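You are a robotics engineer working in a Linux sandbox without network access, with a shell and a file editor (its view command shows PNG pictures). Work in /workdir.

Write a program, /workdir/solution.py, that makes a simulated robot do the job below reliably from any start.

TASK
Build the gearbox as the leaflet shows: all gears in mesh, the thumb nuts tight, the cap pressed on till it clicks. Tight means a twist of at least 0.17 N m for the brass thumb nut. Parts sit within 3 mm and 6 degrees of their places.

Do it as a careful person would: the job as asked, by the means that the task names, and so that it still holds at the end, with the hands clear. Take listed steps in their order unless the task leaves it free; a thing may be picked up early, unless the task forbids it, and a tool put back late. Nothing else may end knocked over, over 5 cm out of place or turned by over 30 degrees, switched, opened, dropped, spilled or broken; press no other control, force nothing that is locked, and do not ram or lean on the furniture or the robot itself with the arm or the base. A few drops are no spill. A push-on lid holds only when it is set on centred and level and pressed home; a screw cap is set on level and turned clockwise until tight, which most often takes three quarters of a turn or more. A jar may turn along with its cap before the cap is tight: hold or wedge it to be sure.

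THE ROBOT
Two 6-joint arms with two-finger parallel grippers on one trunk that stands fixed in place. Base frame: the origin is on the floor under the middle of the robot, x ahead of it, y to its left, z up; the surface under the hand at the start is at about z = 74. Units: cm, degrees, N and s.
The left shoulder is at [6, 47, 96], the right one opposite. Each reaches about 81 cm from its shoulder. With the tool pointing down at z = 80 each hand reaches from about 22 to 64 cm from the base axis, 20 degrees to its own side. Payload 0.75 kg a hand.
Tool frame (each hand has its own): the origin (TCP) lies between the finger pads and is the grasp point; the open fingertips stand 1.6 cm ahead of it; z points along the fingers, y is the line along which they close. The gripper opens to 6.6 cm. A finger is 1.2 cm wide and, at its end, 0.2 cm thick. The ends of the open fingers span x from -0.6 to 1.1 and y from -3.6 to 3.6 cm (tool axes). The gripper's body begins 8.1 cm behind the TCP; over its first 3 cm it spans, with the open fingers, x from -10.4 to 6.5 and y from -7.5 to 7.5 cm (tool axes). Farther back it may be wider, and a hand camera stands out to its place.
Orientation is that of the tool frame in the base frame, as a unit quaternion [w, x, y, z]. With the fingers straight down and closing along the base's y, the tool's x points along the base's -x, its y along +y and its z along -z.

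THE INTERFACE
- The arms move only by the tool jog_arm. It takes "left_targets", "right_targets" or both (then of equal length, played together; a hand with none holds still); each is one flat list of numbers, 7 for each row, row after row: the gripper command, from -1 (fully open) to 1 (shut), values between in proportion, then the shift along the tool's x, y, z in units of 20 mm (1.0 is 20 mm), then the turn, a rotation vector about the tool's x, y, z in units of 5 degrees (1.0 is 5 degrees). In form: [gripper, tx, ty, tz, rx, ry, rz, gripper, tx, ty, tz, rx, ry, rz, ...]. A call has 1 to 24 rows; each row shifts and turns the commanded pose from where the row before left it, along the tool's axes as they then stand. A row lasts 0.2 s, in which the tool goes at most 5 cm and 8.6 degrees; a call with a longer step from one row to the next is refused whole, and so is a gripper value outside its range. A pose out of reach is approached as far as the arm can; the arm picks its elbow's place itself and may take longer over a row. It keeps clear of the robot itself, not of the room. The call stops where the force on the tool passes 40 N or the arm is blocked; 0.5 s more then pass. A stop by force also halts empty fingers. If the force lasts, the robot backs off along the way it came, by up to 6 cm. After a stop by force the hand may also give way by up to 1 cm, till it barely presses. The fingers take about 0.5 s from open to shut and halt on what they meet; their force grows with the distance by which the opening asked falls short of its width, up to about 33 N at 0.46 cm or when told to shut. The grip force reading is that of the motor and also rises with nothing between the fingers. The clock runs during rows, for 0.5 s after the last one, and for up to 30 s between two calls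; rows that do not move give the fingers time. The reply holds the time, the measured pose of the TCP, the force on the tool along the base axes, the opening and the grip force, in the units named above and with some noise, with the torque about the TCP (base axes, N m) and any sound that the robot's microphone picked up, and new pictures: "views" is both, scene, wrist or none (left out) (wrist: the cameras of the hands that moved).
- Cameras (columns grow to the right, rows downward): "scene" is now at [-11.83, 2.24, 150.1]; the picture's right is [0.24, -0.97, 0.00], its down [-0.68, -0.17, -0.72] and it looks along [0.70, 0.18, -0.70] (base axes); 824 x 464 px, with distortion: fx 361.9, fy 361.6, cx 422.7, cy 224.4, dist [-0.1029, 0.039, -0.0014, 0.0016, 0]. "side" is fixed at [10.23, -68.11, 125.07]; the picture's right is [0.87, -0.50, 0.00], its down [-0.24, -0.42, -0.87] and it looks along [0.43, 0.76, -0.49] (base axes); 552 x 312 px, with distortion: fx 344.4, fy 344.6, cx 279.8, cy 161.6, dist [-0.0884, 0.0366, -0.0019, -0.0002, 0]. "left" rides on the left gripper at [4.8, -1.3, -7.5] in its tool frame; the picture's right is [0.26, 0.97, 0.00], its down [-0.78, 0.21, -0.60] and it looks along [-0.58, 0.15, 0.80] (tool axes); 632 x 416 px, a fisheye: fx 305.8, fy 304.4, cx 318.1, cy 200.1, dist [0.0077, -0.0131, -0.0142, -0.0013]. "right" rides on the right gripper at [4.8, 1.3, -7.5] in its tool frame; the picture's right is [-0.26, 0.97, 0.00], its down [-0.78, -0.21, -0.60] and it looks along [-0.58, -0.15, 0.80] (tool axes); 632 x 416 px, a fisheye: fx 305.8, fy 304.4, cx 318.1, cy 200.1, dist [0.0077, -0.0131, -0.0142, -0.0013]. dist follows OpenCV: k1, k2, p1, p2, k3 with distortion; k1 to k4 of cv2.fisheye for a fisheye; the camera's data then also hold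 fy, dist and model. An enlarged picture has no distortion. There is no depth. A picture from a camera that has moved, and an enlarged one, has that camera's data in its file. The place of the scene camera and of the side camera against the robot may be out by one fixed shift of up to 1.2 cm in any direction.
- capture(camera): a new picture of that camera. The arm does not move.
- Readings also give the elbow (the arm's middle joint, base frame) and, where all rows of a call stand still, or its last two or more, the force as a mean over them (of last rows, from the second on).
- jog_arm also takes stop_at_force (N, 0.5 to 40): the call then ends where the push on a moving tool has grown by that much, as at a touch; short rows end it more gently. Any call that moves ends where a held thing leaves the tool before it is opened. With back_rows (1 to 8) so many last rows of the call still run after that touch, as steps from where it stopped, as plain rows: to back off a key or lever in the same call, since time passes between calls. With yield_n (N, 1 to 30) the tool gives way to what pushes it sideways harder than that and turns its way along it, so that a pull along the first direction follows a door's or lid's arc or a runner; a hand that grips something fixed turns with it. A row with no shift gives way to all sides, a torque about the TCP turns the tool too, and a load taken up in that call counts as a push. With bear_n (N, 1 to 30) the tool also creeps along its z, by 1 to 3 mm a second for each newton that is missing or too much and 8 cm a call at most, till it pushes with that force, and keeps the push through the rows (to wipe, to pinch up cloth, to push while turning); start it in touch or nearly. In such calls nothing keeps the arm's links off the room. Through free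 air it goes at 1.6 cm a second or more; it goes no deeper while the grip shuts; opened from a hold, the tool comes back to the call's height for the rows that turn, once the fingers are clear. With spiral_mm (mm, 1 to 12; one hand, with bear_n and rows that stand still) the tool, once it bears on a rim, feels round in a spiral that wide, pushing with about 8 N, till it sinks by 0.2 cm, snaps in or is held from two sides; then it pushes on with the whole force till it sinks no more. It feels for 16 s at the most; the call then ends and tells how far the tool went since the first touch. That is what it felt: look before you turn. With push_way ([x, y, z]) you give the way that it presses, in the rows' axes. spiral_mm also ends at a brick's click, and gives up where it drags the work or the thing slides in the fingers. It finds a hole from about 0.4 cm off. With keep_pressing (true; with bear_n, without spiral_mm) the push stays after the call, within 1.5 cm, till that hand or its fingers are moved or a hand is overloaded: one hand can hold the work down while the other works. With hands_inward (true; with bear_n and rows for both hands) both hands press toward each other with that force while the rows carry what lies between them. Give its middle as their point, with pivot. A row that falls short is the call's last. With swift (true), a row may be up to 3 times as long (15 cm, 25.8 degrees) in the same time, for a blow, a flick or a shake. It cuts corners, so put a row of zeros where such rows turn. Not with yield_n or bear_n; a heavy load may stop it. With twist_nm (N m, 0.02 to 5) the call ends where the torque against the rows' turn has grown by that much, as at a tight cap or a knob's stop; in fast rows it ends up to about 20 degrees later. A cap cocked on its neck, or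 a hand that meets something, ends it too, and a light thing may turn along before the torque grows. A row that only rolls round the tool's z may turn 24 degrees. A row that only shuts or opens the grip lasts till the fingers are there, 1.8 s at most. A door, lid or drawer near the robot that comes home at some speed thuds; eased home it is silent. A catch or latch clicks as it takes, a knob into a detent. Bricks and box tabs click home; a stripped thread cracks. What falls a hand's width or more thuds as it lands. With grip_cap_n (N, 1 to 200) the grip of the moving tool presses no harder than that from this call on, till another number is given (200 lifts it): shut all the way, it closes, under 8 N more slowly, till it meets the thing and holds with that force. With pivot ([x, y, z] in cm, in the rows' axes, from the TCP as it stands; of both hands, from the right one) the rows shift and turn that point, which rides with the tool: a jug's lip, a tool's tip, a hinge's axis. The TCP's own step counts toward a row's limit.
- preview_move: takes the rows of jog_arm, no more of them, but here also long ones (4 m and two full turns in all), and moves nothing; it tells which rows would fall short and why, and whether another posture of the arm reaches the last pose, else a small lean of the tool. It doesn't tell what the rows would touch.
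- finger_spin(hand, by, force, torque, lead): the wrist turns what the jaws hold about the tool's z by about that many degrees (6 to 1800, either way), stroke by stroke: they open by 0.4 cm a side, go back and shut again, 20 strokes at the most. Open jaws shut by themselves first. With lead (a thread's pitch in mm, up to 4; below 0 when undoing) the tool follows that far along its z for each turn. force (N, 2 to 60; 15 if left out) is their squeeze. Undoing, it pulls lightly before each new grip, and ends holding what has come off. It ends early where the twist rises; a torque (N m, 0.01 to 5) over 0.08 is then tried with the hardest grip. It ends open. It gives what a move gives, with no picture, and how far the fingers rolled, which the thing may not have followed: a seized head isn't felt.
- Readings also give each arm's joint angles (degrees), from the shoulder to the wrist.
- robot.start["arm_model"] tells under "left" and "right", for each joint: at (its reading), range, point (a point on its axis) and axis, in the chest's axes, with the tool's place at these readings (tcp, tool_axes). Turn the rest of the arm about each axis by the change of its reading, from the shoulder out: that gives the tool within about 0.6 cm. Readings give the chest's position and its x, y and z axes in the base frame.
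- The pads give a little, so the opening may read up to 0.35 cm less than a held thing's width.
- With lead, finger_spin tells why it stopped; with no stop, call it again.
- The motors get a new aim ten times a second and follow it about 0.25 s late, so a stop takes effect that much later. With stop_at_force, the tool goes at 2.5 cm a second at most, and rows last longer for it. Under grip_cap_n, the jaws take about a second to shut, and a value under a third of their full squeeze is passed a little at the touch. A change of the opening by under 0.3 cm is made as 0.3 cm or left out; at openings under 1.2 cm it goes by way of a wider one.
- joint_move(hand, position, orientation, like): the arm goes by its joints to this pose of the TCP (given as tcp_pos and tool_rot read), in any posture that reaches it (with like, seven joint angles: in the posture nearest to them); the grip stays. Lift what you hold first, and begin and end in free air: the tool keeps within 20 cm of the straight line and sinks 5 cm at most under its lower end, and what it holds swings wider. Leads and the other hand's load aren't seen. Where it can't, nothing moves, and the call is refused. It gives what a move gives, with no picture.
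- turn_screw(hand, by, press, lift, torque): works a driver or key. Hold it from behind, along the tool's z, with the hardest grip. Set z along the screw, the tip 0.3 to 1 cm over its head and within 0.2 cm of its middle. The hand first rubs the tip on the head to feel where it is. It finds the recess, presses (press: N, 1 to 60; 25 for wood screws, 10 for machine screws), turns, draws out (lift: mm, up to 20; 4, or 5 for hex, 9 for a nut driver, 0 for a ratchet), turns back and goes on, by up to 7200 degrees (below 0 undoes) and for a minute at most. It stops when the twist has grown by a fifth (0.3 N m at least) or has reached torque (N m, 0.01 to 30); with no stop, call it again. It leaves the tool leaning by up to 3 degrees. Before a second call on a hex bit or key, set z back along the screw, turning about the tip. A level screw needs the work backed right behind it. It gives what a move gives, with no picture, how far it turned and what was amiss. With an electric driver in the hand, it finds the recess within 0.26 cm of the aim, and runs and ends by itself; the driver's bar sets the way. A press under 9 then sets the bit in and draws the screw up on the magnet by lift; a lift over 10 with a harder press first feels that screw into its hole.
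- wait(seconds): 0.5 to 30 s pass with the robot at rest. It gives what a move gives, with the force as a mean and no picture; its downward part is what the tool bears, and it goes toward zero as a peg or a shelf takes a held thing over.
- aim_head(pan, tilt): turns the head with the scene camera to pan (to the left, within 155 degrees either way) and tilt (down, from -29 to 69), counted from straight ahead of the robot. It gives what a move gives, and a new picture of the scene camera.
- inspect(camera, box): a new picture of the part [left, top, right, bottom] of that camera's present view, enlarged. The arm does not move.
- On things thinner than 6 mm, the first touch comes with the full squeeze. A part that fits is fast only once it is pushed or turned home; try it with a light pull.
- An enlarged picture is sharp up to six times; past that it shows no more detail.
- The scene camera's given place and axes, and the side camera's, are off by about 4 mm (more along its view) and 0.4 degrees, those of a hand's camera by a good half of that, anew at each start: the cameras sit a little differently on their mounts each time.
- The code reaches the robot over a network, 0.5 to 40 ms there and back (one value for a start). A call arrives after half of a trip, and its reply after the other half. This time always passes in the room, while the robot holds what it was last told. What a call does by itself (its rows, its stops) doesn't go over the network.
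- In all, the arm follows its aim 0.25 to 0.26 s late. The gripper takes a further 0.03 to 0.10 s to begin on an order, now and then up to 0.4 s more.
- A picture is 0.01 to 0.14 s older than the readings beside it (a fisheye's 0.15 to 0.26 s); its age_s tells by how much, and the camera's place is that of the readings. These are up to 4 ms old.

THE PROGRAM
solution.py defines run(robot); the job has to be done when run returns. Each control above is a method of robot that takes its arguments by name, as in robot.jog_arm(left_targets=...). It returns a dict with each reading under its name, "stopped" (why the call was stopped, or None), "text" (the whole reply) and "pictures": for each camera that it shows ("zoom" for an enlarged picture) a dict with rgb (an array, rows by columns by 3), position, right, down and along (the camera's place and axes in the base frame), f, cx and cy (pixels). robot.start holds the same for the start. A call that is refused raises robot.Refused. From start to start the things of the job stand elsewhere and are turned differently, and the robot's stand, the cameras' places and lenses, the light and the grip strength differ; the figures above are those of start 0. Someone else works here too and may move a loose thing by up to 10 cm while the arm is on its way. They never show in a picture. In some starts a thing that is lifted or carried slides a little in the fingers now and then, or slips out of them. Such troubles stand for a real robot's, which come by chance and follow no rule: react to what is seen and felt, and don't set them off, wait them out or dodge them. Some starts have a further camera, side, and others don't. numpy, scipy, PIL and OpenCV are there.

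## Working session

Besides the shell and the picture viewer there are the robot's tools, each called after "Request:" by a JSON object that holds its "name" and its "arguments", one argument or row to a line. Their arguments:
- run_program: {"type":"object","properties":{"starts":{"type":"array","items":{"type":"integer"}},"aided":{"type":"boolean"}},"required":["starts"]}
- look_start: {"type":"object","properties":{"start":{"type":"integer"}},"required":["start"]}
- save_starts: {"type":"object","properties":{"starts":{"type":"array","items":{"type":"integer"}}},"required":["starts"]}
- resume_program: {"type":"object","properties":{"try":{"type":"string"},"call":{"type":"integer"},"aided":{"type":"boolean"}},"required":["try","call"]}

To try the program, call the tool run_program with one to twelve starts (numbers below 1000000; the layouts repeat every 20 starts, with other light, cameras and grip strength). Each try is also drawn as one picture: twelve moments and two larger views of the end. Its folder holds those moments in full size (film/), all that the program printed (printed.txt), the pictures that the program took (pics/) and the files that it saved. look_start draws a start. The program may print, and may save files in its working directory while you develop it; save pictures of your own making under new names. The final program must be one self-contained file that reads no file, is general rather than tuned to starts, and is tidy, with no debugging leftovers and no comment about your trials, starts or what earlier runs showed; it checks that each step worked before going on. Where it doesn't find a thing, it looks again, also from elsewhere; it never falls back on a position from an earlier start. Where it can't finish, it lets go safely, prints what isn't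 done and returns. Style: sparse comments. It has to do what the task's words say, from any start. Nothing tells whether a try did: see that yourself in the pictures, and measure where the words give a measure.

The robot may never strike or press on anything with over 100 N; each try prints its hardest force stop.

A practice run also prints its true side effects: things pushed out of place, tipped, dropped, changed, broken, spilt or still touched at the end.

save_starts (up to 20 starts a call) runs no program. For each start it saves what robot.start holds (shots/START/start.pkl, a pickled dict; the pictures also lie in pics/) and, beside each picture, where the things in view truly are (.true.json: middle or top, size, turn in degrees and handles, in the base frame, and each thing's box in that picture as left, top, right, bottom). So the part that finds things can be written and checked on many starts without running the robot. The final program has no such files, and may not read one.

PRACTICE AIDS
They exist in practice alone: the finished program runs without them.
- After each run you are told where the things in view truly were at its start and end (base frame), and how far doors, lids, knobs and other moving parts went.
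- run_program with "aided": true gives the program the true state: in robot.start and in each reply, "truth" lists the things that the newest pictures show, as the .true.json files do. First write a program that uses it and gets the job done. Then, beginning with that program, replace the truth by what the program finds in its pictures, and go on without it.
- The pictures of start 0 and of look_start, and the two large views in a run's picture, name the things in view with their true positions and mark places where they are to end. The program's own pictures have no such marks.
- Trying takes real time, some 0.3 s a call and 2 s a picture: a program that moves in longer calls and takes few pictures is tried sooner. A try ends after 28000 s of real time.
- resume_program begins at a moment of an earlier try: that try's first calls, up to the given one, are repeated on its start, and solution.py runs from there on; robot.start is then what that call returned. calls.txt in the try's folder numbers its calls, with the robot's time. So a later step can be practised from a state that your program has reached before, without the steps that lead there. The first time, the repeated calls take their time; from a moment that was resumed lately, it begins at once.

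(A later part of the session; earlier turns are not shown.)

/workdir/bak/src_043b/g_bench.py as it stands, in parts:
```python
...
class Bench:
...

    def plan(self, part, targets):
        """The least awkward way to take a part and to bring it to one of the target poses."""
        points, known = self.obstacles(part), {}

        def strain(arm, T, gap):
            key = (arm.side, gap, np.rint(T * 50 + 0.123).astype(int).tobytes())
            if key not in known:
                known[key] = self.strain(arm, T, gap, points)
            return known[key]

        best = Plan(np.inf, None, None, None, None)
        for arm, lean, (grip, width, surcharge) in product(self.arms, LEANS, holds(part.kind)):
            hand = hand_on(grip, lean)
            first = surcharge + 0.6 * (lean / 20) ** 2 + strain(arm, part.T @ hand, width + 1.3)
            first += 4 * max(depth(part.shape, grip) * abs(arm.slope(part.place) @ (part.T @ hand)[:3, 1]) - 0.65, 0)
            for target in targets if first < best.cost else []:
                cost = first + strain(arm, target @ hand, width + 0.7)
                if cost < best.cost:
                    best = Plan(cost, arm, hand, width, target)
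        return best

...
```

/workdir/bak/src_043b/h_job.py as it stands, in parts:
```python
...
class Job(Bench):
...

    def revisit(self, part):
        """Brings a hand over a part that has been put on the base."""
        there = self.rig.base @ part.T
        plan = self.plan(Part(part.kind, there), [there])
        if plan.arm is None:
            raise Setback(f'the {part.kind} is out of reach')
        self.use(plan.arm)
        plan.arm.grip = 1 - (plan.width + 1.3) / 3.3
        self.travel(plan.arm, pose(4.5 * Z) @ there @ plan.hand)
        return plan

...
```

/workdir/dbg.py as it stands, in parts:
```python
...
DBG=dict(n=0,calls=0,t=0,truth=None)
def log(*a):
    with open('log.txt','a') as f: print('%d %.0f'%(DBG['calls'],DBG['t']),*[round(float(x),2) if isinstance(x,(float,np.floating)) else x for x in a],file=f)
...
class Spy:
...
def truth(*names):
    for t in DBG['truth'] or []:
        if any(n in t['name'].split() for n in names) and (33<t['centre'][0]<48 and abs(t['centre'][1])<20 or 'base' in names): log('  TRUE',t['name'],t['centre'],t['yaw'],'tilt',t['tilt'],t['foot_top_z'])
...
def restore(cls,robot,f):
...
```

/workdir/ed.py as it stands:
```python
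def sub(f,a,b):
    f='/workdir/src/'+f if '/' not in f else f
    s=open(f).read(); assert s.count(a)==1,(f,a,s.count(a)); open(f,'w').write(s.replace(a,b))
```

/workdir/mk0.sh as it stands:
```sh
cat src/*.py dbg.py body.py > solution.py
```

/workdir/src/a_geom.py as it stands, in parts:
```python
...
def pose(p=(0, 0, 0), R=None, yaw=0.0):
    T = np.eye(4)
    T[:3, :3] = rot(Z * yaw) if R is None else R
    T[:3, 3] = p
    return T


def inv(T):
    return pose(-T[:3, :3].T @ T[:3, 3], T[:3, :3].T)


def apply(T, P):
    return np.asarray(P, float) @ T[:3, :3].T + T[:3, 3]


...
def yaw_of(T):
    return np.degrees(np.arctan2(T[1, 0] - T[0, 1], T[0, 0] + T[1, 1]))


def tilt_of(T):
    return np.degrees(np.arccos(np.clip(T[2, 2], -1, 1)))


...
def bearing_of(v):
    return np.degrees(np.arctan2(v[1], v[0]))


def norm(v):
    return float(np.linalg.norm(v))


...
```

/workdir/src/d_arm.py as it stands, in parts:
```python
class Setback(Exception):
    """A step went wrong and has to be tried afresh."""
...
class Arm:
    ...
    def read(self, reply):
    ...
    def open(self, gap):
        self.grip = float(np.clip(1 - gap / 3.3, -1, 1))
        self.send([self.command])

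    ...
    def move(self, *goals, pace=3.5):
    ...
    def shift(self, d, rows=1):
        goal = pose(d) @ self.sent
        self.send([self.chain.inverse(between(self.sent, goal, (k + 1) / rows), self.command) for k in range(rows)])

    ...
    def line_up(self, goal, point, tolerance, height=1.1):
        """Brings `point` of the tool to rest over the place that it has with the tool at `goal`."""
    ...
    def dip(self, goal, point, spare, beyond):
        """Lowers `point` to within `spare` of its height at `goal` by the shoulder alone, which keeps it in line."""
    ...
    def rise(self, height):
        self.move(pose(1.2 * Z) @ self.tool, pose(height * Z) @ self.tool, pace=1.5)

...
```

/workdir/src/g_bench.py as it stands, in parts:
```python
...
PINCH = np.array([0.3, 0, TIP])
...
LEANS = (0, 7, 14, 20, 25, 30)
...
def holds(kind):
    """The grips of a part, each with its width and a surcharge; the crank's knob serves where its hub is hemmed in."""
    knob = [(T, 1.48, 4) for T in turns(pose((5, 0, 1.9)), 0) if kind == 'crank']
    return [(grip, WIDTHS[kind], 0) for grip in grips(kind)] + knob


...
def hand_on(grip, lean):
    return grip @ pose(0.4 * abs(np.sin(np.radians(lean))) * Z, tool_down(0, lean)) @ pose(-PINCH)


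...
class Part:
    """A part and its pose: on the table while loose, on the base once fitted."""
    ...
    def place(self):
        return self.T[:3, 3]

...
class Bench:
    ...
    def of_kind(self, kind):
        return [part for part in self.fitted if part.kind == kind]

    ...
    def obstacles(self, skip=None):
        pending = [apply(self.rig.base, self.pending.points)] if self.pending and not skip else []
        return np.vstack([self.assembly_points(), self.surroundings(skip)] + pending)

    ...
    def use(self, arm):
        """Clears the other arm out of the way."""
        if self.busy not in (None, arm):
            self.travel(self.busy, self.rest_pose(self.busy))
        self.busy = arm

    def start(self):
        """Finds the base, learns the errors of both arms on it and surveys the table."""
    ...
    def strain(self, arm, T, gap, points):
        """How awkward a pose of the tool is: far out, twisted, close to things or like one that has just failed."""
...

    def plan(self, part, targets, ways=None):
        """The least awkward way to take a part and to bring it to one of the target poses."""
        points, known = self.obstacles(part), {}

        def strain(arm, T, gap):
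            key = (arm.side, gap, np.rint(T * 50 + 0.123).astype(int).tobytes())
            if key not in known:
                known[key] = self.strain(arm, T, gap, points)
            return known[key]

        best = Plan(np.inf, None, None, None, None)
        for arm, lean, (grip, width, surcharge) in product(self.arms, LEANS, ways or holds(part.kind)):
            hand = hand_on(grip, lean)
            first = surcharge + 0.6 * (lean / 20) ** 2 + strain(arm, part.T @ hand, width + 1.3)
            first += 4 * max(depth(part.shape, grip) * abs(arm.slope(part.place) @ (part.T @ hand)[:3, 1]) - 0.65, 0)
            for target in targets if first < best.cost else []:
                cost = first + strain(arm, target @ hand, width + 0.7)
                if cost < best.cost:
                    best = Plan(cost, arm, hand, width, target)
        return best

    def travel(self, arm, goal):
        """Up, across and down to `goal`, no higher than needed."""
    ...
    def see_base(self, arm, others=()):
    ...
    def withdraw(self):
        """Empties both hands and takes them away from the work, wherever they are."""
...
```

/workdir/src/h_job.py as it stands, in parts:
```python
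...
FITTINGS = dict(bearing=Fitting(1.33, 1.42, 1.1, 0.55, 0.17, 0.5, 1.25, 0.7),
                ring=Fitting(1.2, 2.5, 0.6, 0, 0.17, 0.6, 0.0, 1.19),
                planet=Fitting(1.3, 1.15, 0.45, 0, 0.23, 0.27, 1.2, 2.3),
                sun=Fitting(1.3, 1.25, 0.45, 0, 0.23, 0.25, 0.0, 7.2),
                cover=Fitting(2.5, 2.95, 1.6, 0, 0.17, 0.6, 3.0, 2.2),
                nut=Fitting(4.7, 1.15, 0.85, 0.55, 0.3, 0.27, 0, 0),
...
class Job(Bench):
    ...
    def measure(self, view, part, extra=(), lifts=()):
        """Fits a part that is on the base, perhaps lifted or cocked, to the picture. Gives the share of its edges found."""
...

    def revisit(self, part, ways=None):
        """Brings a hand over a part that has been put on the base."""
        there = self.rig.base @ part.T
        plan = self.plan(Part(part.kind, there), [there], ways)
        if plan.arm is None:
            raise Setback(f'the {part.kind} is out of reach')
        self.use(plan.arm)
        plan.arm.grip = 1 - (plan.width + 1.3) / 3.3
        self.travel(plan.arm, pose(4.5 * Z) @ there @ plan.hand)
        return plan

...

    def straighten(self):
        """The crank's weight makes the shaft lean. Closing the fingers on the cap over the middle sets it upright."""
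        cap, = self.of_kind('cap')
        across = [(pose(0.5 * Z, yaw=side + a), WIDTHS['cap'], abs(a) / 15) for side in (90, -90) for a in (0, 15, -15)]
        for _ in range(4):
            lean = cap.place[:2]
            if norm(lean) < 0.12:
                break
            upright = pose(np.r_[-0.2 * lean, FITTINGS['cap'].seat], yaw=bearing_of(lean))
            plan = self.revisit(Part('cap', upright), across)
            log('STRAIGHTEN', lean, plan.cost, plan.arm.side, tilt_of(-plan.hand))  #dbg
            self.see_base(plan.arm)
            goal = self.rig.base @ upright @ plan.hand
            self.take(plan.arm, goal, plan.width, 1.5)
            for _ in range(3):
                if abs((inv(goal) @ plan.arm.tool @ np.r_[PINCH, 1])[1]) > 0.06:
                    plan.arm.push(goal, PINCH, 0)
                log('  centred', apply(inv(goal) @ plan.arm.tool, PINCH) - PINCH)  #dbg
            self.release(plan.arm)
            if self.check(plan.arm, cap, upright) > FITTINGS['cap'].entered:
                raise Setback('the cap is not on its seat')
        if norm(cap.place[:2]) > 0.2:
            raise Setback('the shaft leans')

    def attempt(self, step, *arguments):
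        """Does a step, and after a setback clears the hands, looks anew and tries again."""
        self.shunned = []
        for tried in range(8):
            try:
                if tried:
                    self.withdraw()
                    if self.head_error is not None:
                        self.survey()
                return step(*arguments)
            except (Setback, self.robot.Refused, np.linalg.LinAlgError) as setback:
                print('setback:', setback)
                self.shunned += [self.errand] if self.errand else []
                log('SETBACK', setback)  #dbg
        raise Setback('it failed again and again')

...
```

```bash
cd /workdir; grep -v "line \|travel\|measure\| base " runs/045_start175/log.txt | cut -c1-130
```

```text
435 485 PROD 22.35 right 7.0
439 489  dip [ 0.1  -0.85 -0.63]
439 489     gap 0.43 [ 1.97 -0.06  0.39]
440 490     gap 0.16 [ 1.85 -0.21  0.07]
441 491     gap 0.01 [ 1.69 -0.2   0.09]
442 491     gap -0.16 [ 1.5  -0.18  0.13]
443 491   TEXT ['taken']
443 491    PEEK pushed [35.3, -2.0, 82.4] 0 [35.6, -0.7, 76.9] -103.0
444 494     after 0.27 [ 1.41 -0.2   1.21]
445 494   TEXT ['taken']
445 494    PEEK left [35.4, -2.1, 82.4] 2 [35.6, -0.7, 76.9] -103.0
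448 496   TRUE shaft cap [35.4, -2.1, 82.4] 82.0 tilt 2 [81.7, 83.2]
448 496  place cap [0.06 0.1  7.76] 1.9
448 496 RESET
450 501 PROD 12.07 right 30.0
457 507  dip [ 0.   -0.39  0.3 ]
457 507     gap 0.45 [1.87 0.03 0.63]
458 508     gap 0.36 [1.81 0.08 0.56]
459 508     gap 0.05 [1.51 0.05 0.54]
460 509     gap -0.25 [1.27 0.11 0.4 ]
461 510     gap -0.27 [1.27 0.13 0.38]
462 510   TEXT ['taken']
462 510    PEEK pushed [35.4, -2.1, 82.4] 2 [35.6, -0.7, 76.9] -103.0
463 513     after 0.11 [1.03 0.04 1.67]
464 513   TEXT ['taken']
464 513    PEEK left [35.5, -2.3, 82.4] 3 [35.6, -0.7, 76.9] -103.0
467 515   TRUE shaft cap [35.5, -2.3, 82.4] 82.0 tilt 3 [81.7, 83.2]
467 515  place cap [0.1  0.24 7.72] 2.11
471 525 RUB [ 0.21 -0.15  0.  ] left
482 535  dip [-0.23 -0.56  0.98]
484 536   TEXT ['taken']
484 536    PEEK touch [35.5, -2.2, 82.4] 3 [35.6, -0.7, 76.9] -103.0
484 536     rub 0.0 [0. 0. 0.] [-0.6, 0.8, 8.9]
485 537     rub -0.0 [ 0.01  0.01 -0.01] [5.8, -9.6, 14.7]
486 537     rub 0.06 [-0.04  0.05 -0.01] [7.2, -12.4, 13.3]
487 538     rub 0.1 [-0.07  0.07 -0.  ] [7.4, -13.2, 14.4]
488 539     rub 0.22 [-0.12  0.22  0.01] [7.9, -12.9, 13.4]
489 540     rub 0.29 [-0.17  0.27 -0.04] [7.6, -12.8, 14.8]
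490 540   TEXT ['taken']
490 540    PEEK rubbed [35.4, -2.0, 82.4] 1 [35.6, -0.7, 76.9] -103.0
491 543     after [-0.4   0.58  0.08]
492 543   TEXT ['taken']
492 543    PEEK left [35.4, -2.1, 82.4] 1 [35.6, -0.6, 76.9] -103.0
495 544   TRUE shaft cap [35.4, -2.1, 82.4] 82.0 tilt 1 [81.7, 83.2]
495 544  place cap [-0.02  0.1   7.83] 1.81
495 544 RESET
498 556 PROD 14.01 right 30.0
506 562  dip [-0.09 -1.09 -1.43]
506 562     gap 0.33 [1.83 0.09 0.46]
507 563     gap 0.24 [1.76 0.07 0.42]
508 564     gap -0.1 [1.43 0.03 0.39]
509 564     gap -0.3 [1.25 0.01 0.35]
510 564   TEXT ['taken']
510 564    PEEK pushed [35.4, -2.1, 82.4] 1 [35.6, -0.6, 76.9] -103.0
511 568     after -0.15 [1.15 0.14 0.88]
512 568   TEXT ['taken']
512 568    PEEK left [35.5, -2.1, 82.4] 2 [35.6, -0.6, 76.9] -103.0
515 570   TRUE shaft cap [35.5, -2.1, 82.4] 82.0 tilt 2 [81.7, 83.2]
515 570  place cap [-0.04  0.26  7.65] 1.38
517 574 PROD 20.95 right 30.0
524 580  dip [-0.16 -0.63 -1.96]
524 580     gap 0.4 [ 1.93 -0.06  0.4 ]
525 580     gap 0.36 [ 1.89 -0.08  0.38]
526 581     gap 0.11 [ 1.71 -0.15  0.26]
527 582     gap -0.2 [ 1.4  -0.19  0.25]
528 582   TEXT ['taken']
528 582    PEEK pushed [35.4, -2.0, 82.4] 1 [35.6, -0.6, 76.9] -103.0
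529 585     after 0.2 [ 1.31 -0.27  1.27]
530 585   TEXT ['taken']
530 585    PEEK left [35.3, -2.0, 82.4] 0 [35.6, -0.6, 76.9] -103.0
533 587   TRUE shaft cap [35.3, -2.0, 82.4] 82.0 tilt 0 [81.7, 83.1]
533 587  place cap [-0.17  0.08  7.59] 0.28
536 592 RUB [0.11 0.14 0.  ] right
546 601  dip [0.52 0.42 1.86]
548 602   TEXT ['taken']
548 602    PEEK touch [35.4, -1.9, 82.4] 1 [35.6, -0.6, 76.9] -103.0
548 602     rub 0.0 [0. 0. 0.] [0.6, 1.8, 14.6]
549 603     rub -0.03 [ 0.04  0.01 -0.  ] [5.0, 7.9, 15.1]
550 603     rub 0.02 [ 0.02 -0.03 -0.  ] [6.6, 12.2, 16.2]
551 604     rub 0.09 [-0.01 -0.1  -0.01] [6.4, 12.0, 15.8]
552 605     rub 0.16 [-0.05 -0.17 -0.  ] [7.9, 12.0, 14.6]
553 606     rub 0.27 [-0.08 -0.27  0.01] [7.2, 12.1, 13.9]
554 606   TEXT ['taken']
554 606    PEEK rubbed [35.3, -2.2, 82.4] 1 [35.6, -0.6, 76.9] -103.0
555 608     after [-0.32 -0.54  0.11]
556 608   TEXT ['taken']
556 608    PEEK left [35.3, -2.2, 82.4] 2 [35.6, -0.6, 76.9] -103.0
559 610   TRUE shaft cap [35.3, -2.2, 82.4] 82.0 tilt 2 [81.7, 83.2]
559 610  place cap [0.11 0.16 7.67] 1.47
```

```bash
cd /workdir && python3 - <<'E'
import re
from ed import sub
s=open('src/h_job.py').read()
a=s.index('    def straighten(self):'); b=s.index('    def attempt(self')
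s=s[:a]+'''    def ease_over(self, side):
        """Pushes the cap past the middle from that side with the shut fingers, whose taper eases it back as they rise."""
        frame, points = pose(FITTINGS['cap'].seat * Z, yaw=side), self.obstacles()
        hands = [(hand_on(pose((2.0, 0, 0.5), yaw=a), lean), lean) for a in (90, -90, 75, -75, 105, -105) for lean in LEANS]
        cost, arm, hand = min([(self.strain(arm, self.rig.base @ frame @ hand, 0, points) + (lean / 20) ** 2 + 4 * abs(hand[1, 1]),
                                arm, hand) for arm in self.arms for hand, lean in hands], key=cheapest)
        if cost > 20:
            raise Setback('the cap is out of reach')
        log('EASE', side, cost, arm.side, tilt_of(-hand))  #dbg
        self.use(arm)
        arm.grip = 1.0
        self.travel(arm, pose(4.5 * Z) @ self.rig.base @ frame @ hand)
        self.see_base(arm)
        frame = self.rig.base @ frame
        arm.line_up(frame @ hand, PINCH, 0.09, 1.3)
        arm.dip(frame @ hand, PINCH, 0.12, -0.05)
        for _ in range(12):
            out, _, up = apply(inv(frame) @ arm.tool, PINCH)
            more = out + 0.48 * up - 1.42
            log('    ease', more, out, up)  #dbg
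            if more < 0.04:
                break
            arm.shift(-min(0.6 * more + 0.03, 0.25) * frame[:3, 0])
        arm.move(pose(1.1 * Z) @ arm.tool, pace=0.09)
        log('    left', apply(inv(frame) @ arm.tool, PINCH))  #dbg
        arm.rise(3.5)

    def straighten(self):
        """Sets the shaft upright where it has tipped over within its play."""
        cap, = self.of_kind('cap')
        self.revisit(cap)
        for tried in range(5):
            cap.T = pose(FITTINGS['cap'].seat * Z)
            if self.measure(self.see_base(self.busy), cap) < 0.4:
                raise Setback('the cap is not on its seat')
            truth('cap'); log(' lean', cap.place, norm(cap.place[:2]))  #dbg
            if norm(cap.place[:2]) < 0.15 + 0.015 * tried:
                return
            self.ease_over(bearing_of(cap.place))
        raise Setback('the shaft leans')

'''+s[b:]
open('src/h_job.py','w').write(s)
sub('g_bench.py','''    def plan(self, part, targets, ways=None):''','''    def plan(self, part, targets):''')
sub('g_bench.py','''product(self.arms, LEANS, ways or holds(part.kind)):''','''product(self.arms, LEANS, holds(part.kind)):''')
sub('h_job.py','''    def revisit(self, part, ways=None):''','''    def revisit(self, part):''')
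sub('h_job.py','''self.plan(Part(part.kind, there), [there], ways)''','''self.plan(Part(part.kind, there), [there])''')
E
cat > body.py <<'E'
_run=run
def peek(job,tag):
    job.robot.capture(camera='scene')
    t=[t for t in DBG['truth'] if t['name']=='shaft cap']; b=[t for t in DBG['truth'] if t['name']=='gearbox base']
    log('   PEEK',tag,*([t[0]['centre'],t[0]['tilt']] if t else []),*([b[0]['centre'],b[0]['yaw']] if b else []))
def run(robot):
    robot=Spy(robot)
    t=robot.start['t']; f={359:'044_start165/cp_0330',481:'044_start175/cp_0433',409:'044_start180/cp_0379',1292:'043_start180/cp_1057'}[round(t)]
    job=restore(Job,robot,'/workdir/runs/%s_cap.pkl'%f)
    cap,=job.of_kind('cap'); way=yaw_of(job.of_kind('crank')[0].T)
    for k in range(3):
        try:
            if k: log('RESET'); job.ease_over(way+180)
            job.straighten(); robot.wait(seconds=8); peek(job,'rest')
        except Setback as e: log('SETBACK',e); job.withdraw()
E
sh mk0.sh && python3 -c "import solution"
```

```text
(no output)
```

Request:
{"name": "resume_program", "arguments": {
  "try": "044_start175",
  "call": 433,
  "aided": true
}}

```text
start 175: the program ran to its end; ended at 646 s after 117 calls; force stops 0; side effects: none; picture: runs/046_start175/film.png
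truly, at the start (base frame, cm): gearbox base middle [53.3, -7.3, 76.9], turned -82.0 degrees; skate bearing middle [38.4, -21.1, 75.5], turned -117.0 degrees; skate bearing middle [35.9, -25.9, 75.5], turned -117.0 degrees; skate bearing middle [33.5, -30.7, 75.5], turned -117.0 degrees; skate bearing middle [31.0, -35.5, 75.5], turned -117.0 degrees; ring gear middle [51.3, 10.9, 74.6], turned -92.0 degrees; planet gear middle [38.5, -11.8, 75.1], turned 73.0 degrees; planet gear middle [30.5, 3.0, 75.1], turned 102.0 degrees; planet gear middle [32.1, 12.5, 75.1], turned 84.0 degrees; sun gear middle [39.2, 6.7, 77.6], turned 31.0 degrees; three-armed cover middle [52.9, -24.8, 75.1], turned 5.0 degrees; hand crank middle [55.7, 22.4, 75.7], turned 10.0 degrees; brass thumb nut middle [35.3, -2.9, 74.8], turned 33.0 degrees; brass thumb nut middle [31.2, -8.0, 74.8], turned 69.0 degrees; brass thumb nut middle [48.4, -38.2, 74.8], turned -1.0 degrees; shaft cap middle [32.3, -16.2, 74.7], turned 4.0 degrees
truly, at the end (base frame, cm): gearbox base middle [35.6, -0.6, 76.9], turned -103.0 degrees; skate bearing middle [35.8, -26.1, 75.5], turned -117.0 degrees; skate bearing middle [33.4, -30.9, 75.5], turned -117.0 degrees; skate bearing middle [30.9, -35.7, 75.5], turned -117.0 degrees; ring gear middle [51.3, 10.9, 74.6], turned -92.0 degrees; planet gear middle [44.4, -28.0, 75.1], turned 59.0 degrees; planet gear middle [29.4, -22.1, 75.1], turned 87.0 degrees; planet gear middle [32.1, 12.5, 75.1], turned 84.0 degrees; sun gear middle [35.3, -2.1, 78.9], turned 19.0 degrees; three-armed cover middle [35.7, -3.3, 77.6], turned 17.0 degrees; hand crank middle [37.1, -3.6, 82.3], turned -41.0 degrees; brass thumb nut middle [40.4, -35.0, 74.8], turned -12.0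 degrees; brass thumb nut middle [54.4, -35.0, 74.8], turned 27.0 degrees; brass thumb nut middle [48.4, -38.2, 74.8], turned -1.0 degrees; shaft cap middle [35.4, -2.1, 82.4], turned 83.0 degrees; bearing stand middle [34.6, -28.5, 74.8], turned -117.0 degrees
```

```bash
cd /workdir; grep -v "line \|travel\|measure\| base \|taken" runs/046_start175/log.txt | cut -c1-130
```

```text
436 486   TRUE shaft cap [35.5, -2.3, 82.4] 82.0 tilt 3 [81.7, 83.2]
436 486  lean [0.15 0.25 7.7 ] 0.3
436 486 EASE 58.52 2.39 right 7.0
443 496  dip [-0.51 -1.33 -2.12]
443 496     ease 0.8 2.06 0.34
444 496     ease 0.63 1.97 0.16
445 497     ease 0.33 1.67 0.17
446 498     ease 0.18 1.49 0.24
447 498     ease 0.11 1.4 0.27
448 499     ease 0.0 1.29 0.29
449 502     left [1.12 0.   1.4 ]
452 504   TRUE shaft cap [35.4, -2.2, 82.4] 82.0 tilt 2 [81.7, 83.2]
452 504  lean [0.02 0.17 7.69] 0.17
452 504 EASE 84.65 1.45 right 7.0
457 511  dip [-0.79 -1.01 -0.85]
457 511     ease 0.76 1.96 0.46
458 512     ease 0.59 1.82 0.4
459 512     ease 0.41 1.64 0.4
460 513     ease 0.19 1.44 0.34
461 514     ease 0.02 1.29 0.32
462 517     left [1.18 0.14 1.39]
465 519   TRUE shaft cap [35.4, -2.1, 82.4] 83.0 tilt 1 [81.7, 83.2]
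465 519  lean [-0.    0.11  7.7 ] 0.11
467 529    PEEK rest [35.4, -2.1, 82.4] 1 [35.6, -0.7, 76.9] -103.0
467 529 RESET
467 529 EASE 239.99 0.4 right 7.0
472 534  dip [-0.16  0.62  1.08]
472 534     ease 0.95 2.05 0.66
473 535     ease 0.75 1.87 0.61
474 536     ease 0.41 1.63 0.43
475 536     ease 0.13 1.4 0.33
476 537     ease -0.02 1.25 0.31
477 540     left [1.17 0.04 1.28]
482 550   TRUE shaft cap [35.5, -2.2, 82.4] 83.0 tilt 2 [81.7, 83.2]
482 550  lean [0.12 0.21 7.7 ] 0.24
482 550 EASE 61.44 1.99 right 7.0
490 565  dip [ 0.1   0.39 -0.88]
490 565     ease 0.78 1.98 0.46
491 566     ease 0.71 2.02 0.22
492 566     ease 0.46 1.76 0.25
493 567     ease 0.23 1.51 0.29
494 568     ease 0.16 1.43 0.32
495 569     ease -0.03 1.22 0.35
496 572     left [ 1.15 -0.14  0.89]
499 574   TRUE shaft cap [35.5, -2.2, 82.4] 83.0 tilt 3 [81.7, 83.2]
499 574  lean [0.07 0.24 7.7 ] 0.25
499 574 EASE 74.19 2.1 right 7.0
506 581  dip [0.18 0.17 0.95]
506 581     ease 0.9 2.01 0.64
507 582     ease 0.75 1.92 0.53
508 583     ease 0.45 1.67 0.41
509 583     ease 0.24 1.47 0.38
510 584     ease 0.09 1.33 0.37
511 585     ease 0.06 1.32 0.34
512 586     ease 0.02 1.28 0.33
513 589     left [ 1.13 -0.    1.28]
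516 590   TRUE shaft cap [35.4, -2.1, 82.4] 83.0 tilt 1 [81.7, 83.2]
516 590  lean [-0.01  0.11  7.7 ] 0.11
518 600    PEEK rest [35.4, -2.1, 82.4] 1 [35.6, -0.6, 76.9] -103.0
518 600 RESET
518 600 EASE 239.99 0.4 right 7.0
523 605  dip [1.06 0.67 0.85]
523 605     ease 0.85 1.97 0.63
524 606     ease 0.56 1.76 0.45
525 607     ease 0.32 1.52 0.46
526 607     ease 0.11 1.34 0.41
527 608     ease 0.05 1.28 0.39
528 609     ease -0.06 1.22 0.29
529 612     left [ 1.18 -0.03  1.28]
533 618   TRUE shaft cap [35.5, -2.2, 82.4] 83.0 tilt 3 [81.7, 83.2]
533 618  lean [0.11 0.22 7.7 ] 0.25
533 618 EASE 62.57 1.99 right 7.0
540 628  dip [-0.52 -0.39 -1.36]
540 628     ease 0.76 1.99 0.41
541 629     ease 0.61 1.89 0.3
542 630     ease 0.39 1.68 0.27
543 630     ease 0.18 1.47 0.26
544 631     ease 0.02 1.32 0.24
545 634     left [ 1.26 -0.25  1.2 ]
548 636   TRUE shaft cap [35.4, -2.1, 82.4] 83.0 tilt 1 [81.7, 83.1]
548 636  lean [-0.02  0.1   7.71] 0.1
550 646    PEEK rest [35.4, -2.1, 82.4] 1 [35.6, -0.6, 76.9] -103.0
```

```bash
cd /workdir
python3 - <<'E'
from ed import sub
sub('h_job.py','''        arm.move(pose(1.1 * Z) @ arm.tool, pace=0.09)''','''        arm.move(pose(Z + 0.4 * frame[:3, 0]) @ arm.tool, pace=0.06)''')
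E
sh mk0.sh && python3 -c "import solution" && grep -n "def ease_over" -A50 src/h_job.py
```

```text
470:    def ease_over(self, side):
471-        """Pushes the cap past the middle from that side with the shut fingers, whose taper eases it back as they rise."""
472-        frame, points = pose(FITTINGS['cap'].seat * Z, yaw=side), self.obstacles()
473-        hands = [(hand_on(pose((2.0, 0, 0.5), yaw=a), lean), lean) for a in (90, -90, 75, -75, 105, -105) for lean in LEANS]
474-        cost, arm, hand = min([(self.strain(arm, self.rig.base @ frame @ hand, 0, points) + (lean / 20) ** 2 + 4 * abs(hand[1, 1]),
475-                                arm, hand) for arm in self.arms for hand, lean in hands], key=cheapest)
476-        if cost > 20:
477-            raise Setback('the cap is out of reach')
478-        log('EASE', side, cost, arm.side, tilt_of(-hand))  #dbg
479-        self.use(arm)
480-        arm.grip = 1.0
481-        self.travel(arm, pose(4.5 * Z) @ self.rig.base @ frame @ hand)
482-        self.see_base(arm)
483-        frame = self.rig.base @ frame
484-        arm.line_up(frame @ hand, PINCH, 0.09, 1.3)
485-        arm.dip(frame @ hand, PINCH, 0.12, -0.05)
486-        for _ in range(12):
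487-            out, _, up = apply(inv(frame) @ arm.tool, PINCH)
488-            more = out + 0.48 * up - 1.42
489-            log('    ease', more, out, up)  #dbg
490-            if more < 0.04:
491-                break
492-            arm.shift(-min(0.6 * more + 0.03, 0.25) * frame[:3, 0])
493-        arm.move(pose(Z + 0.4 * frame[:3, 0]) @ arm.tool, pace=0.06)
494-        log('    left', apply(inv(frame) @ arm.tool, PINCH))  #dbg
495-        arm.rise(3.5)
496-
497-    def straighten(self):
498-        """Sets the shaft upright where it has tipped over within its play."""
499-        cap, = self.of_kind('cap')
500-        self.revisit(cap)
501-        for tried in range(5):
502-            cap.T = pose(FITTINGS['cap'].seat * Z)
503-            if self.measure(self.see_base(self.busy), cap) < 0.4:
504-                raise Setback('the cap is not on its seat')
505-            truth('cap'); log(' lean', cap.place, norm(cap.place[:2]))  #dbg
506-            if norm(cap.place[:2]) < 0.15 + 0.015 * tried:
507-                return
508-            self.ease_over(bearing_of(cap.place))
509-        raise Setback('the shaft leans')
510-
511-    def attempt(self, step, *arguments):
512-        """Does a step, and after a setback clears the hands, looks anew and tries again."""
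513-        self.shunned = []
514-        for tried in range(8):
515-            try:
516-                if tried:
517-                    self.withdraw()
518-                    if self.head_error is not None:
519-                        self.survey()
520-                return step(*arguments)
```

Request:
{"name": "resume_program", "arguments": {
  "try": "044_start175",
  "call": 433,
  "aided": true
}}

```text
start 175: the program ran to its end; ended at 643 s after 110 calls; force stops 0; side effects: none; picture: runs/047_start175/film.png
truly, at the start (base frame, cm): gearbox base middle [53.3, -7.3, 76.9], turned -82.0 degrees; skate bearing middle [38.4, -21.1, 75.5], turned -117.0 degrees; skate bearing middle [35.9, -25.9, 75.5], turned -117.0 degrees; skate bearing middle [33.5, -30.7, 75.5], turned -117.0 degrees; skate bearing middle [31.0, -35.5, 75.5], turned -117.0 degrees; ring gear middle [51.3, 10.9, 74.6], turned -92.0 degrees; planet gear middle [38.5, -11.8, 75.1], turned 73.0 degrees; planet gear middle [30.5, 3.0, 75.1], turned 102.0 degrees; planet gear middle [32.1, 12.5, 75.1], turned 84.0 degrees; sun gear middle [39.2, 6.7, 77.6], turned 31.0 degrees; three-armed cover middle [52.9, -24.8, 75.1], turned 5.0 degrees; hand crank middle [55.7, 22.4, 75.7], turned 10.0 degrees; brass thumb nut middle [35.3, -2.9, 74.8], turned 33.0 degrees; brass thumb nut middle [31.2, -8.0, 74.8], turned 69.0 degrees; brass thumb nut middle [48.4, -38.2, 74.8], turned -1.0 degrees; shaft cap middle [32.3, -16.2, 74.7], turned 4.0 degrees
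truly, at the end (base frame, cm): gearbox base middle [35.6, -0.6, 76.9], turned -103.0 degrees; skate bearing middle [35.8, -26.1, 75.5], turned -117.0 degrees; skate bearing middle [33.4, -30.9, 75.5], turned -117.0 degrees; skate bearing middle [30.9, -35.7, 75.5], turned -117.0 degrees; ring gear middle [51.3, 10.9, 74.6], turned -92.0 degrees; planet gear middle [44.4, -28.0, 75.1], turned 59.0 degrees; planet gear middle [29.4, -22.1, 75.1], turned 87.0 degrees; planet gear middle [32.1, 12.5, 75.1], turned 84.0 degrees; sun gear middle [35.3, -2.1, 78.9], turned 18.0 degrees; three-armed cover middle [35.7, -3.3, 77.6], turned 17.0 degrees; hand crank middle [37.1, -3.6, 82.3], turned -42.0 degrees; brass thumb nut middle [40.4, -35.0, 74.8], turned -12.0 degrees; brass thumb nut middle [54.4, -35.0, 74.8], turned 27.0 degrees; brass thumb nut middle [48.4, -38.2, 74.8], turned -1.0 degrees; shaft cap middle [35.4, -2.1, 82.4], turned 83.0 degrees; bearing stand middle [34.6, -28.5, 74.8], turned -117.0 degrees
```

```bash
cd /workdir; grep -v "line \|travel\|measure\| base \|taken\| ease \|dip" $(ls -d runs/*_start175 | tail -1)/log.txt | cut -c1-130
```

```text
436 486   TRUE shaft cap [35.5, -2.3, 82.4] 82.0 tilt 3 [81.7, 83.2]
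436 486  lean [0.15 0.25 7.7 ] 0.29
436 486 EASE 58.56 2.37 right 7.0
448 503     left [ 1.66 -0.02  1.36]
451 505   TRUE shaft cap [35.4, -2.2, 82.4] 82.0 tilt 2 [81.7, 83.2]
451 505  lean [0.05 0.16 7.7 ] 0.17
451 505 EASE 73.3 1.46 right 7.0
465 522     left [1.62 0.01 1.11]
468 524   TRUE shaft cap [35.4, -2.1, 82.4] 82.0 tilt 1 [81.7, 83.2]
468 524  lean [0.01 0.11 7.7 ] 0.11
470 534    PEEK rest [35.4, -2.1, 82.4] 1 [35.6, -0.6, 76.9] -103.0
470 534 RESET
470 534 EASE 239.99 0.4 right 7.0
480 546     left [1.68 0.07 1.14]
485 556   TRUE shaft cap [35.4, -2.2, 82.4] 82.0 tilt 2 [81.7, 83.2]
485 556  lean [0.11 0.19 7.7 ] 0.22
485 556 EASE 61.64 1.82 right 7.0
501 580     left [ 1.94 -0.11  0.64]
504 582   TRUE shaft cap [35.4, -2.1, 82.4] 83.0 tilt 1 [81.7, 83.2]
504 582  lean [0.01 0.12 7.71] 0.12
506 592    PEEK rest [35.4, -2.1, 82.4] 1 [35.6, -0.6, 76.9] -103.0
506 592 RESET
506 592 EASE 239.99 0.4 right 7.0
518 606     left [1.58 0.13 1.08]
522 611   TRUE shaft cap [35.4, -2.2, 82.4] 83.0 tilt 2 [81.7, 83.2]
522 611  lean [0.11 0.2  7.7 ] 0.23
522 611 EASE 60.46 1.81 right 7.0
538 631     left [ 1.77 -0.15  1.22]
541 633   TRUE shaft cap [35.4, -2.1, 82.4] 83.0 tilt 1 [81.7, 83.1]
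541 633  lean [-0.    0.11  7.71] 0.11
543 643    PEEK rest [35.4, -2.1, 82.4] 1 [35.6, -0.6, 76.9] -103.0
```

```bash
cd /workdir && sed -i 's/for k in range(3):/for k in range(2):/' body.py && sh mk0.sh && python3 -c "import solution"
```

```text
(no output)
```

Request:
{"name": "resume_program", "arguments": {
  "try": "043_start180",
  "call": 1057,
  "aided": true
}}

```text
start 180: the program ran to its end; ended at 1369 s after 45 calls; force stops 0; side effects: none; picture: runs/048_start180/film.png
truly, at the start (base frame, cm): gearbox base middle [52.5, 2.8, 76.9], turned -104.0 degrees; skate bearing middle [29.9, -6.8, 75.5], turned -71.0 degrees; skate bearing middle [31.7, -11.9, 75.5], turned -71.0 degrees; skate bearing middle [33.5, -17.0, 75.5], turned -71.0 degrees; skate bearing middle [35.3, -22.1, 75.5], turned -71.0 degrees; ring gear middle [53.2, 27.1, 74.6], turned 171.0 degrees; planet gear middle [30.5, 26.7, 75.1], turned -82.0 degrees; planet gear middle [37.0, 27.5, 75.1], turned -81.0 degrees; planet gear middle [32.6, 5.6, 75.1], turned -35.0 degrees; sun gear middle [40.6, 20.7, 77.6], turned -95.0 degrees; three-armed cover middle [50.9, -17.4, 75.1], turned 94.0 degrees; hand crank middle [31.3, 18.1, 75.7], turned 144.0 degrees; brass thumb nut middle [39.9, 11.8, 74.8], turned -129.0 degrees; brass thumb nut middle [32.6, -27.4, 74.8], turned -22.0 degrees; brass thumb nut middle [41.7, -15.5, 74.8], turned 31.0 degrees; shaft cap middle [47.5, -26.7, 74.7], turned -155.0 degrees
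truly, at the end (base frame, cm): gearbox base middle [39.3, 0.3, 76.9], turned -88.0 degrees; skate bearing middle [37.7, -4.3, 75.7], turned -116.0 degrees; skate bearing middle [37.5, 1.9, 75.7], turned -86.0 degrees; skate bearing middle [43.0, -1.0, 75.7], turned -71.0 degrees; skate bearing middle [39.4, -1.1, 75.7], turned -51.0 degrees; ring gear middle [39.3, -1.1, 75.8], turned 82.0 degrees; planet gear middle [43.0, -1.0, 76.5], turned -43.0 degrees; planet gear middle [37.7, -4.3, 76.5], turned -74.0 degrees; planet gear middle [37.5, 1.9, 76.5], turned -43.0 degrees; sun gear middle [39.4, -1.1, 78.9], turned -86.0 degrees; three-armed cover middle [40.1, -2.2, 77.6], turned 32.0 degrees; hand crank middle [39.2, 1.3, 82.3], turned 93.0 degrees; brass thumb nut middle [41.4, 2.6, 79.5], turned 173.0 degrees; brass thumb nut middle [41.6, -4.7, 79.5], turned 0.0 degrees; brass thumb nut middle [35.2, -1.3, 79.5], turned 0.0 degrees; shaft cap middle [39.4, -1.0, 82.4], turned -106.0 degrees
```

```bash
cd /workdir; grep -v "line \|travel\|measure\| base \|taken\| ease \|dip" $(ls -d runs/*_start180 | tail -1)/log.txt | cut -c1-130
```

```text
1060 1295   TRUE shaft cap [39.4, -0.8, 82.4] -107.0 tilt 3 [81.7, 83.2]
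1060 1295  lean [-0.27  0.05  7.7 ] 0.28
1060 1295 EASE 170.38 2.73 left 14.0
1075 1319     left [1.41 0.84 0.38]
1078 1321   TRUE shaft cap [39.4, -1.0, 82.4] -106.0 tilt 1 [81.7, 83.1]
1078 1321  lean [-0.04  0.04  7.71] 0.05
1080 1332    PEEK rest [39.4, -1.0, 82.4] 1 [39.3, 0.3, 76.9] -88.0
1080 1332 RESET
1080 1332 EASE 1.75 0.79 right 7.0
1096 1355     left [ 0.9  -2.03  0.55]
1100 1359   TRUE shaft cap [39.4, -1.0, 82.4] -106.0 tilt 2 [81.7, 83.2]
1100 1359  lean [-0.12  0.04  7.7 ] 0.12
1102 1369    PEEK rest [39.4, -1.0, 82.4] 2 [39.3, 0.3, 76.9] -88.0
```

```bash
cd /workdir && cut -c1-130 runs/048_start180/log.txt
```

```text
1057 0  travel right [39.63 -0.58 88.53] level 88.5
1060 1295  base 0.54 [-0.03  0.02  0.12]
1060 1295  measure cap 0.72 [-0.27  0.05 -0.   -0.08 -1.64 -0.  ]
1060 1295   TRUE shaft cap [39.4, -0.8, 82.4] -107.0 tilt 3 [81.7, 83.2]
1060 1295  lean [-0.27  0.05  7.7 ] 0.28
1060 1295 EASE 170.38 2.73 left 14.0
1060 1295  travel right [ 20. -40. 105.] level 88.4
1061 1301  travel left [39.78  1.19 88.82] level 88.8
1064 1306  base 0.6 [-0.06 -0.05 -0.07]
1065 1309    line [-1.36  1.98] 15.4
1066 1309    line [-0.84  0.84] 12.2
1067 1310    line [ 0.09 -0.11] 9.8
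1069 1312  dip [-1.92 -1.31  1.19]
1069 1312     ease 0.77 1.85 0.72
1070 1312     ease 0.49 1.76 0.32
1071 1313     ease 0.24 1.48 0.39
1072 1314     ease 0.13 1.39 0.33
1073 1314     ease 0.07 1.31 0.36
1074 1315     ease 0.04 1.28 0.38
1075 1319     left [1.41 0.84 0.38]
1078 1321  base 0.58 [-0.   -0.03  0.04]
1078 1321  measure cap 0.78 [-0.04  0.04  0.01  0.41 -1.03 -0.  ]
1078 1321   TRUE shaft cap [39.4, -1.0, 82.4] -106.0 tilt 1 [81.7, 83.1]
1078 1321  lean [-0.04  0.04  7.71] 0.05
1080 1332   TEXT ['taken']
1080 1332    PEEK rest [39.4, -1.0, 82.4] 1 [39.3, 0.3, 76.9] -88.0
1080 1332 RESET
1080 1332 EASE 1.75 0.79 right 7.0
1080 1332  travel left [ 20.  40. 105.] level 87.0
1081 1336  travel right [39.81 -2.88 88.72] level 88.7
1084 1340  base 0.6 [ 0.01  0.06 -0.15]
1085 1343    line [ 11.95 -10.52] 12.3
1086 1344    line [ 7.24 -6.8 ] 9.9
1087 1345    line [ 3.32 -3.08] 8.3
1088 1346    line [ 1.37 -1.42] 7.6
1089 1346    line [-0.19 -0.38] 7.4
1092 1348  dip [-4.2   2.29 -3.26]
1092 1348     ease 0.43 1.74 0.22
1093 1349     ease 0.39 1.79 0.05
1094 1350     ease 0.17 1.56 0.06
1095 1351     ease 0.01 1.4 0.07
1096 1355     left [ 0.9  -2.03  0.55]
1097 1356  travel right [39.51 -0.81 88.54] level 87.5
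1100 1359  base 0.57 [ 0.02  0.04 -0.01]
1100 1359  measure cap 0.76 [-0.12  0.04  0.    0.49 -1.69 -0.  ]
1100 1359   TRUE shaft cap [39.4, -1.0, 82.4] -106.0 tilt 2 [81.7, 83.2]
1100 1359  lean [-0.12  0.04  7.7 ] 0.12
1102 1369   TEXT ['taken']
1102 1369    PEEK rest [39.4, -1.0, 82.4] 2 [39.3, 0.3, 76.9] -88.0
```

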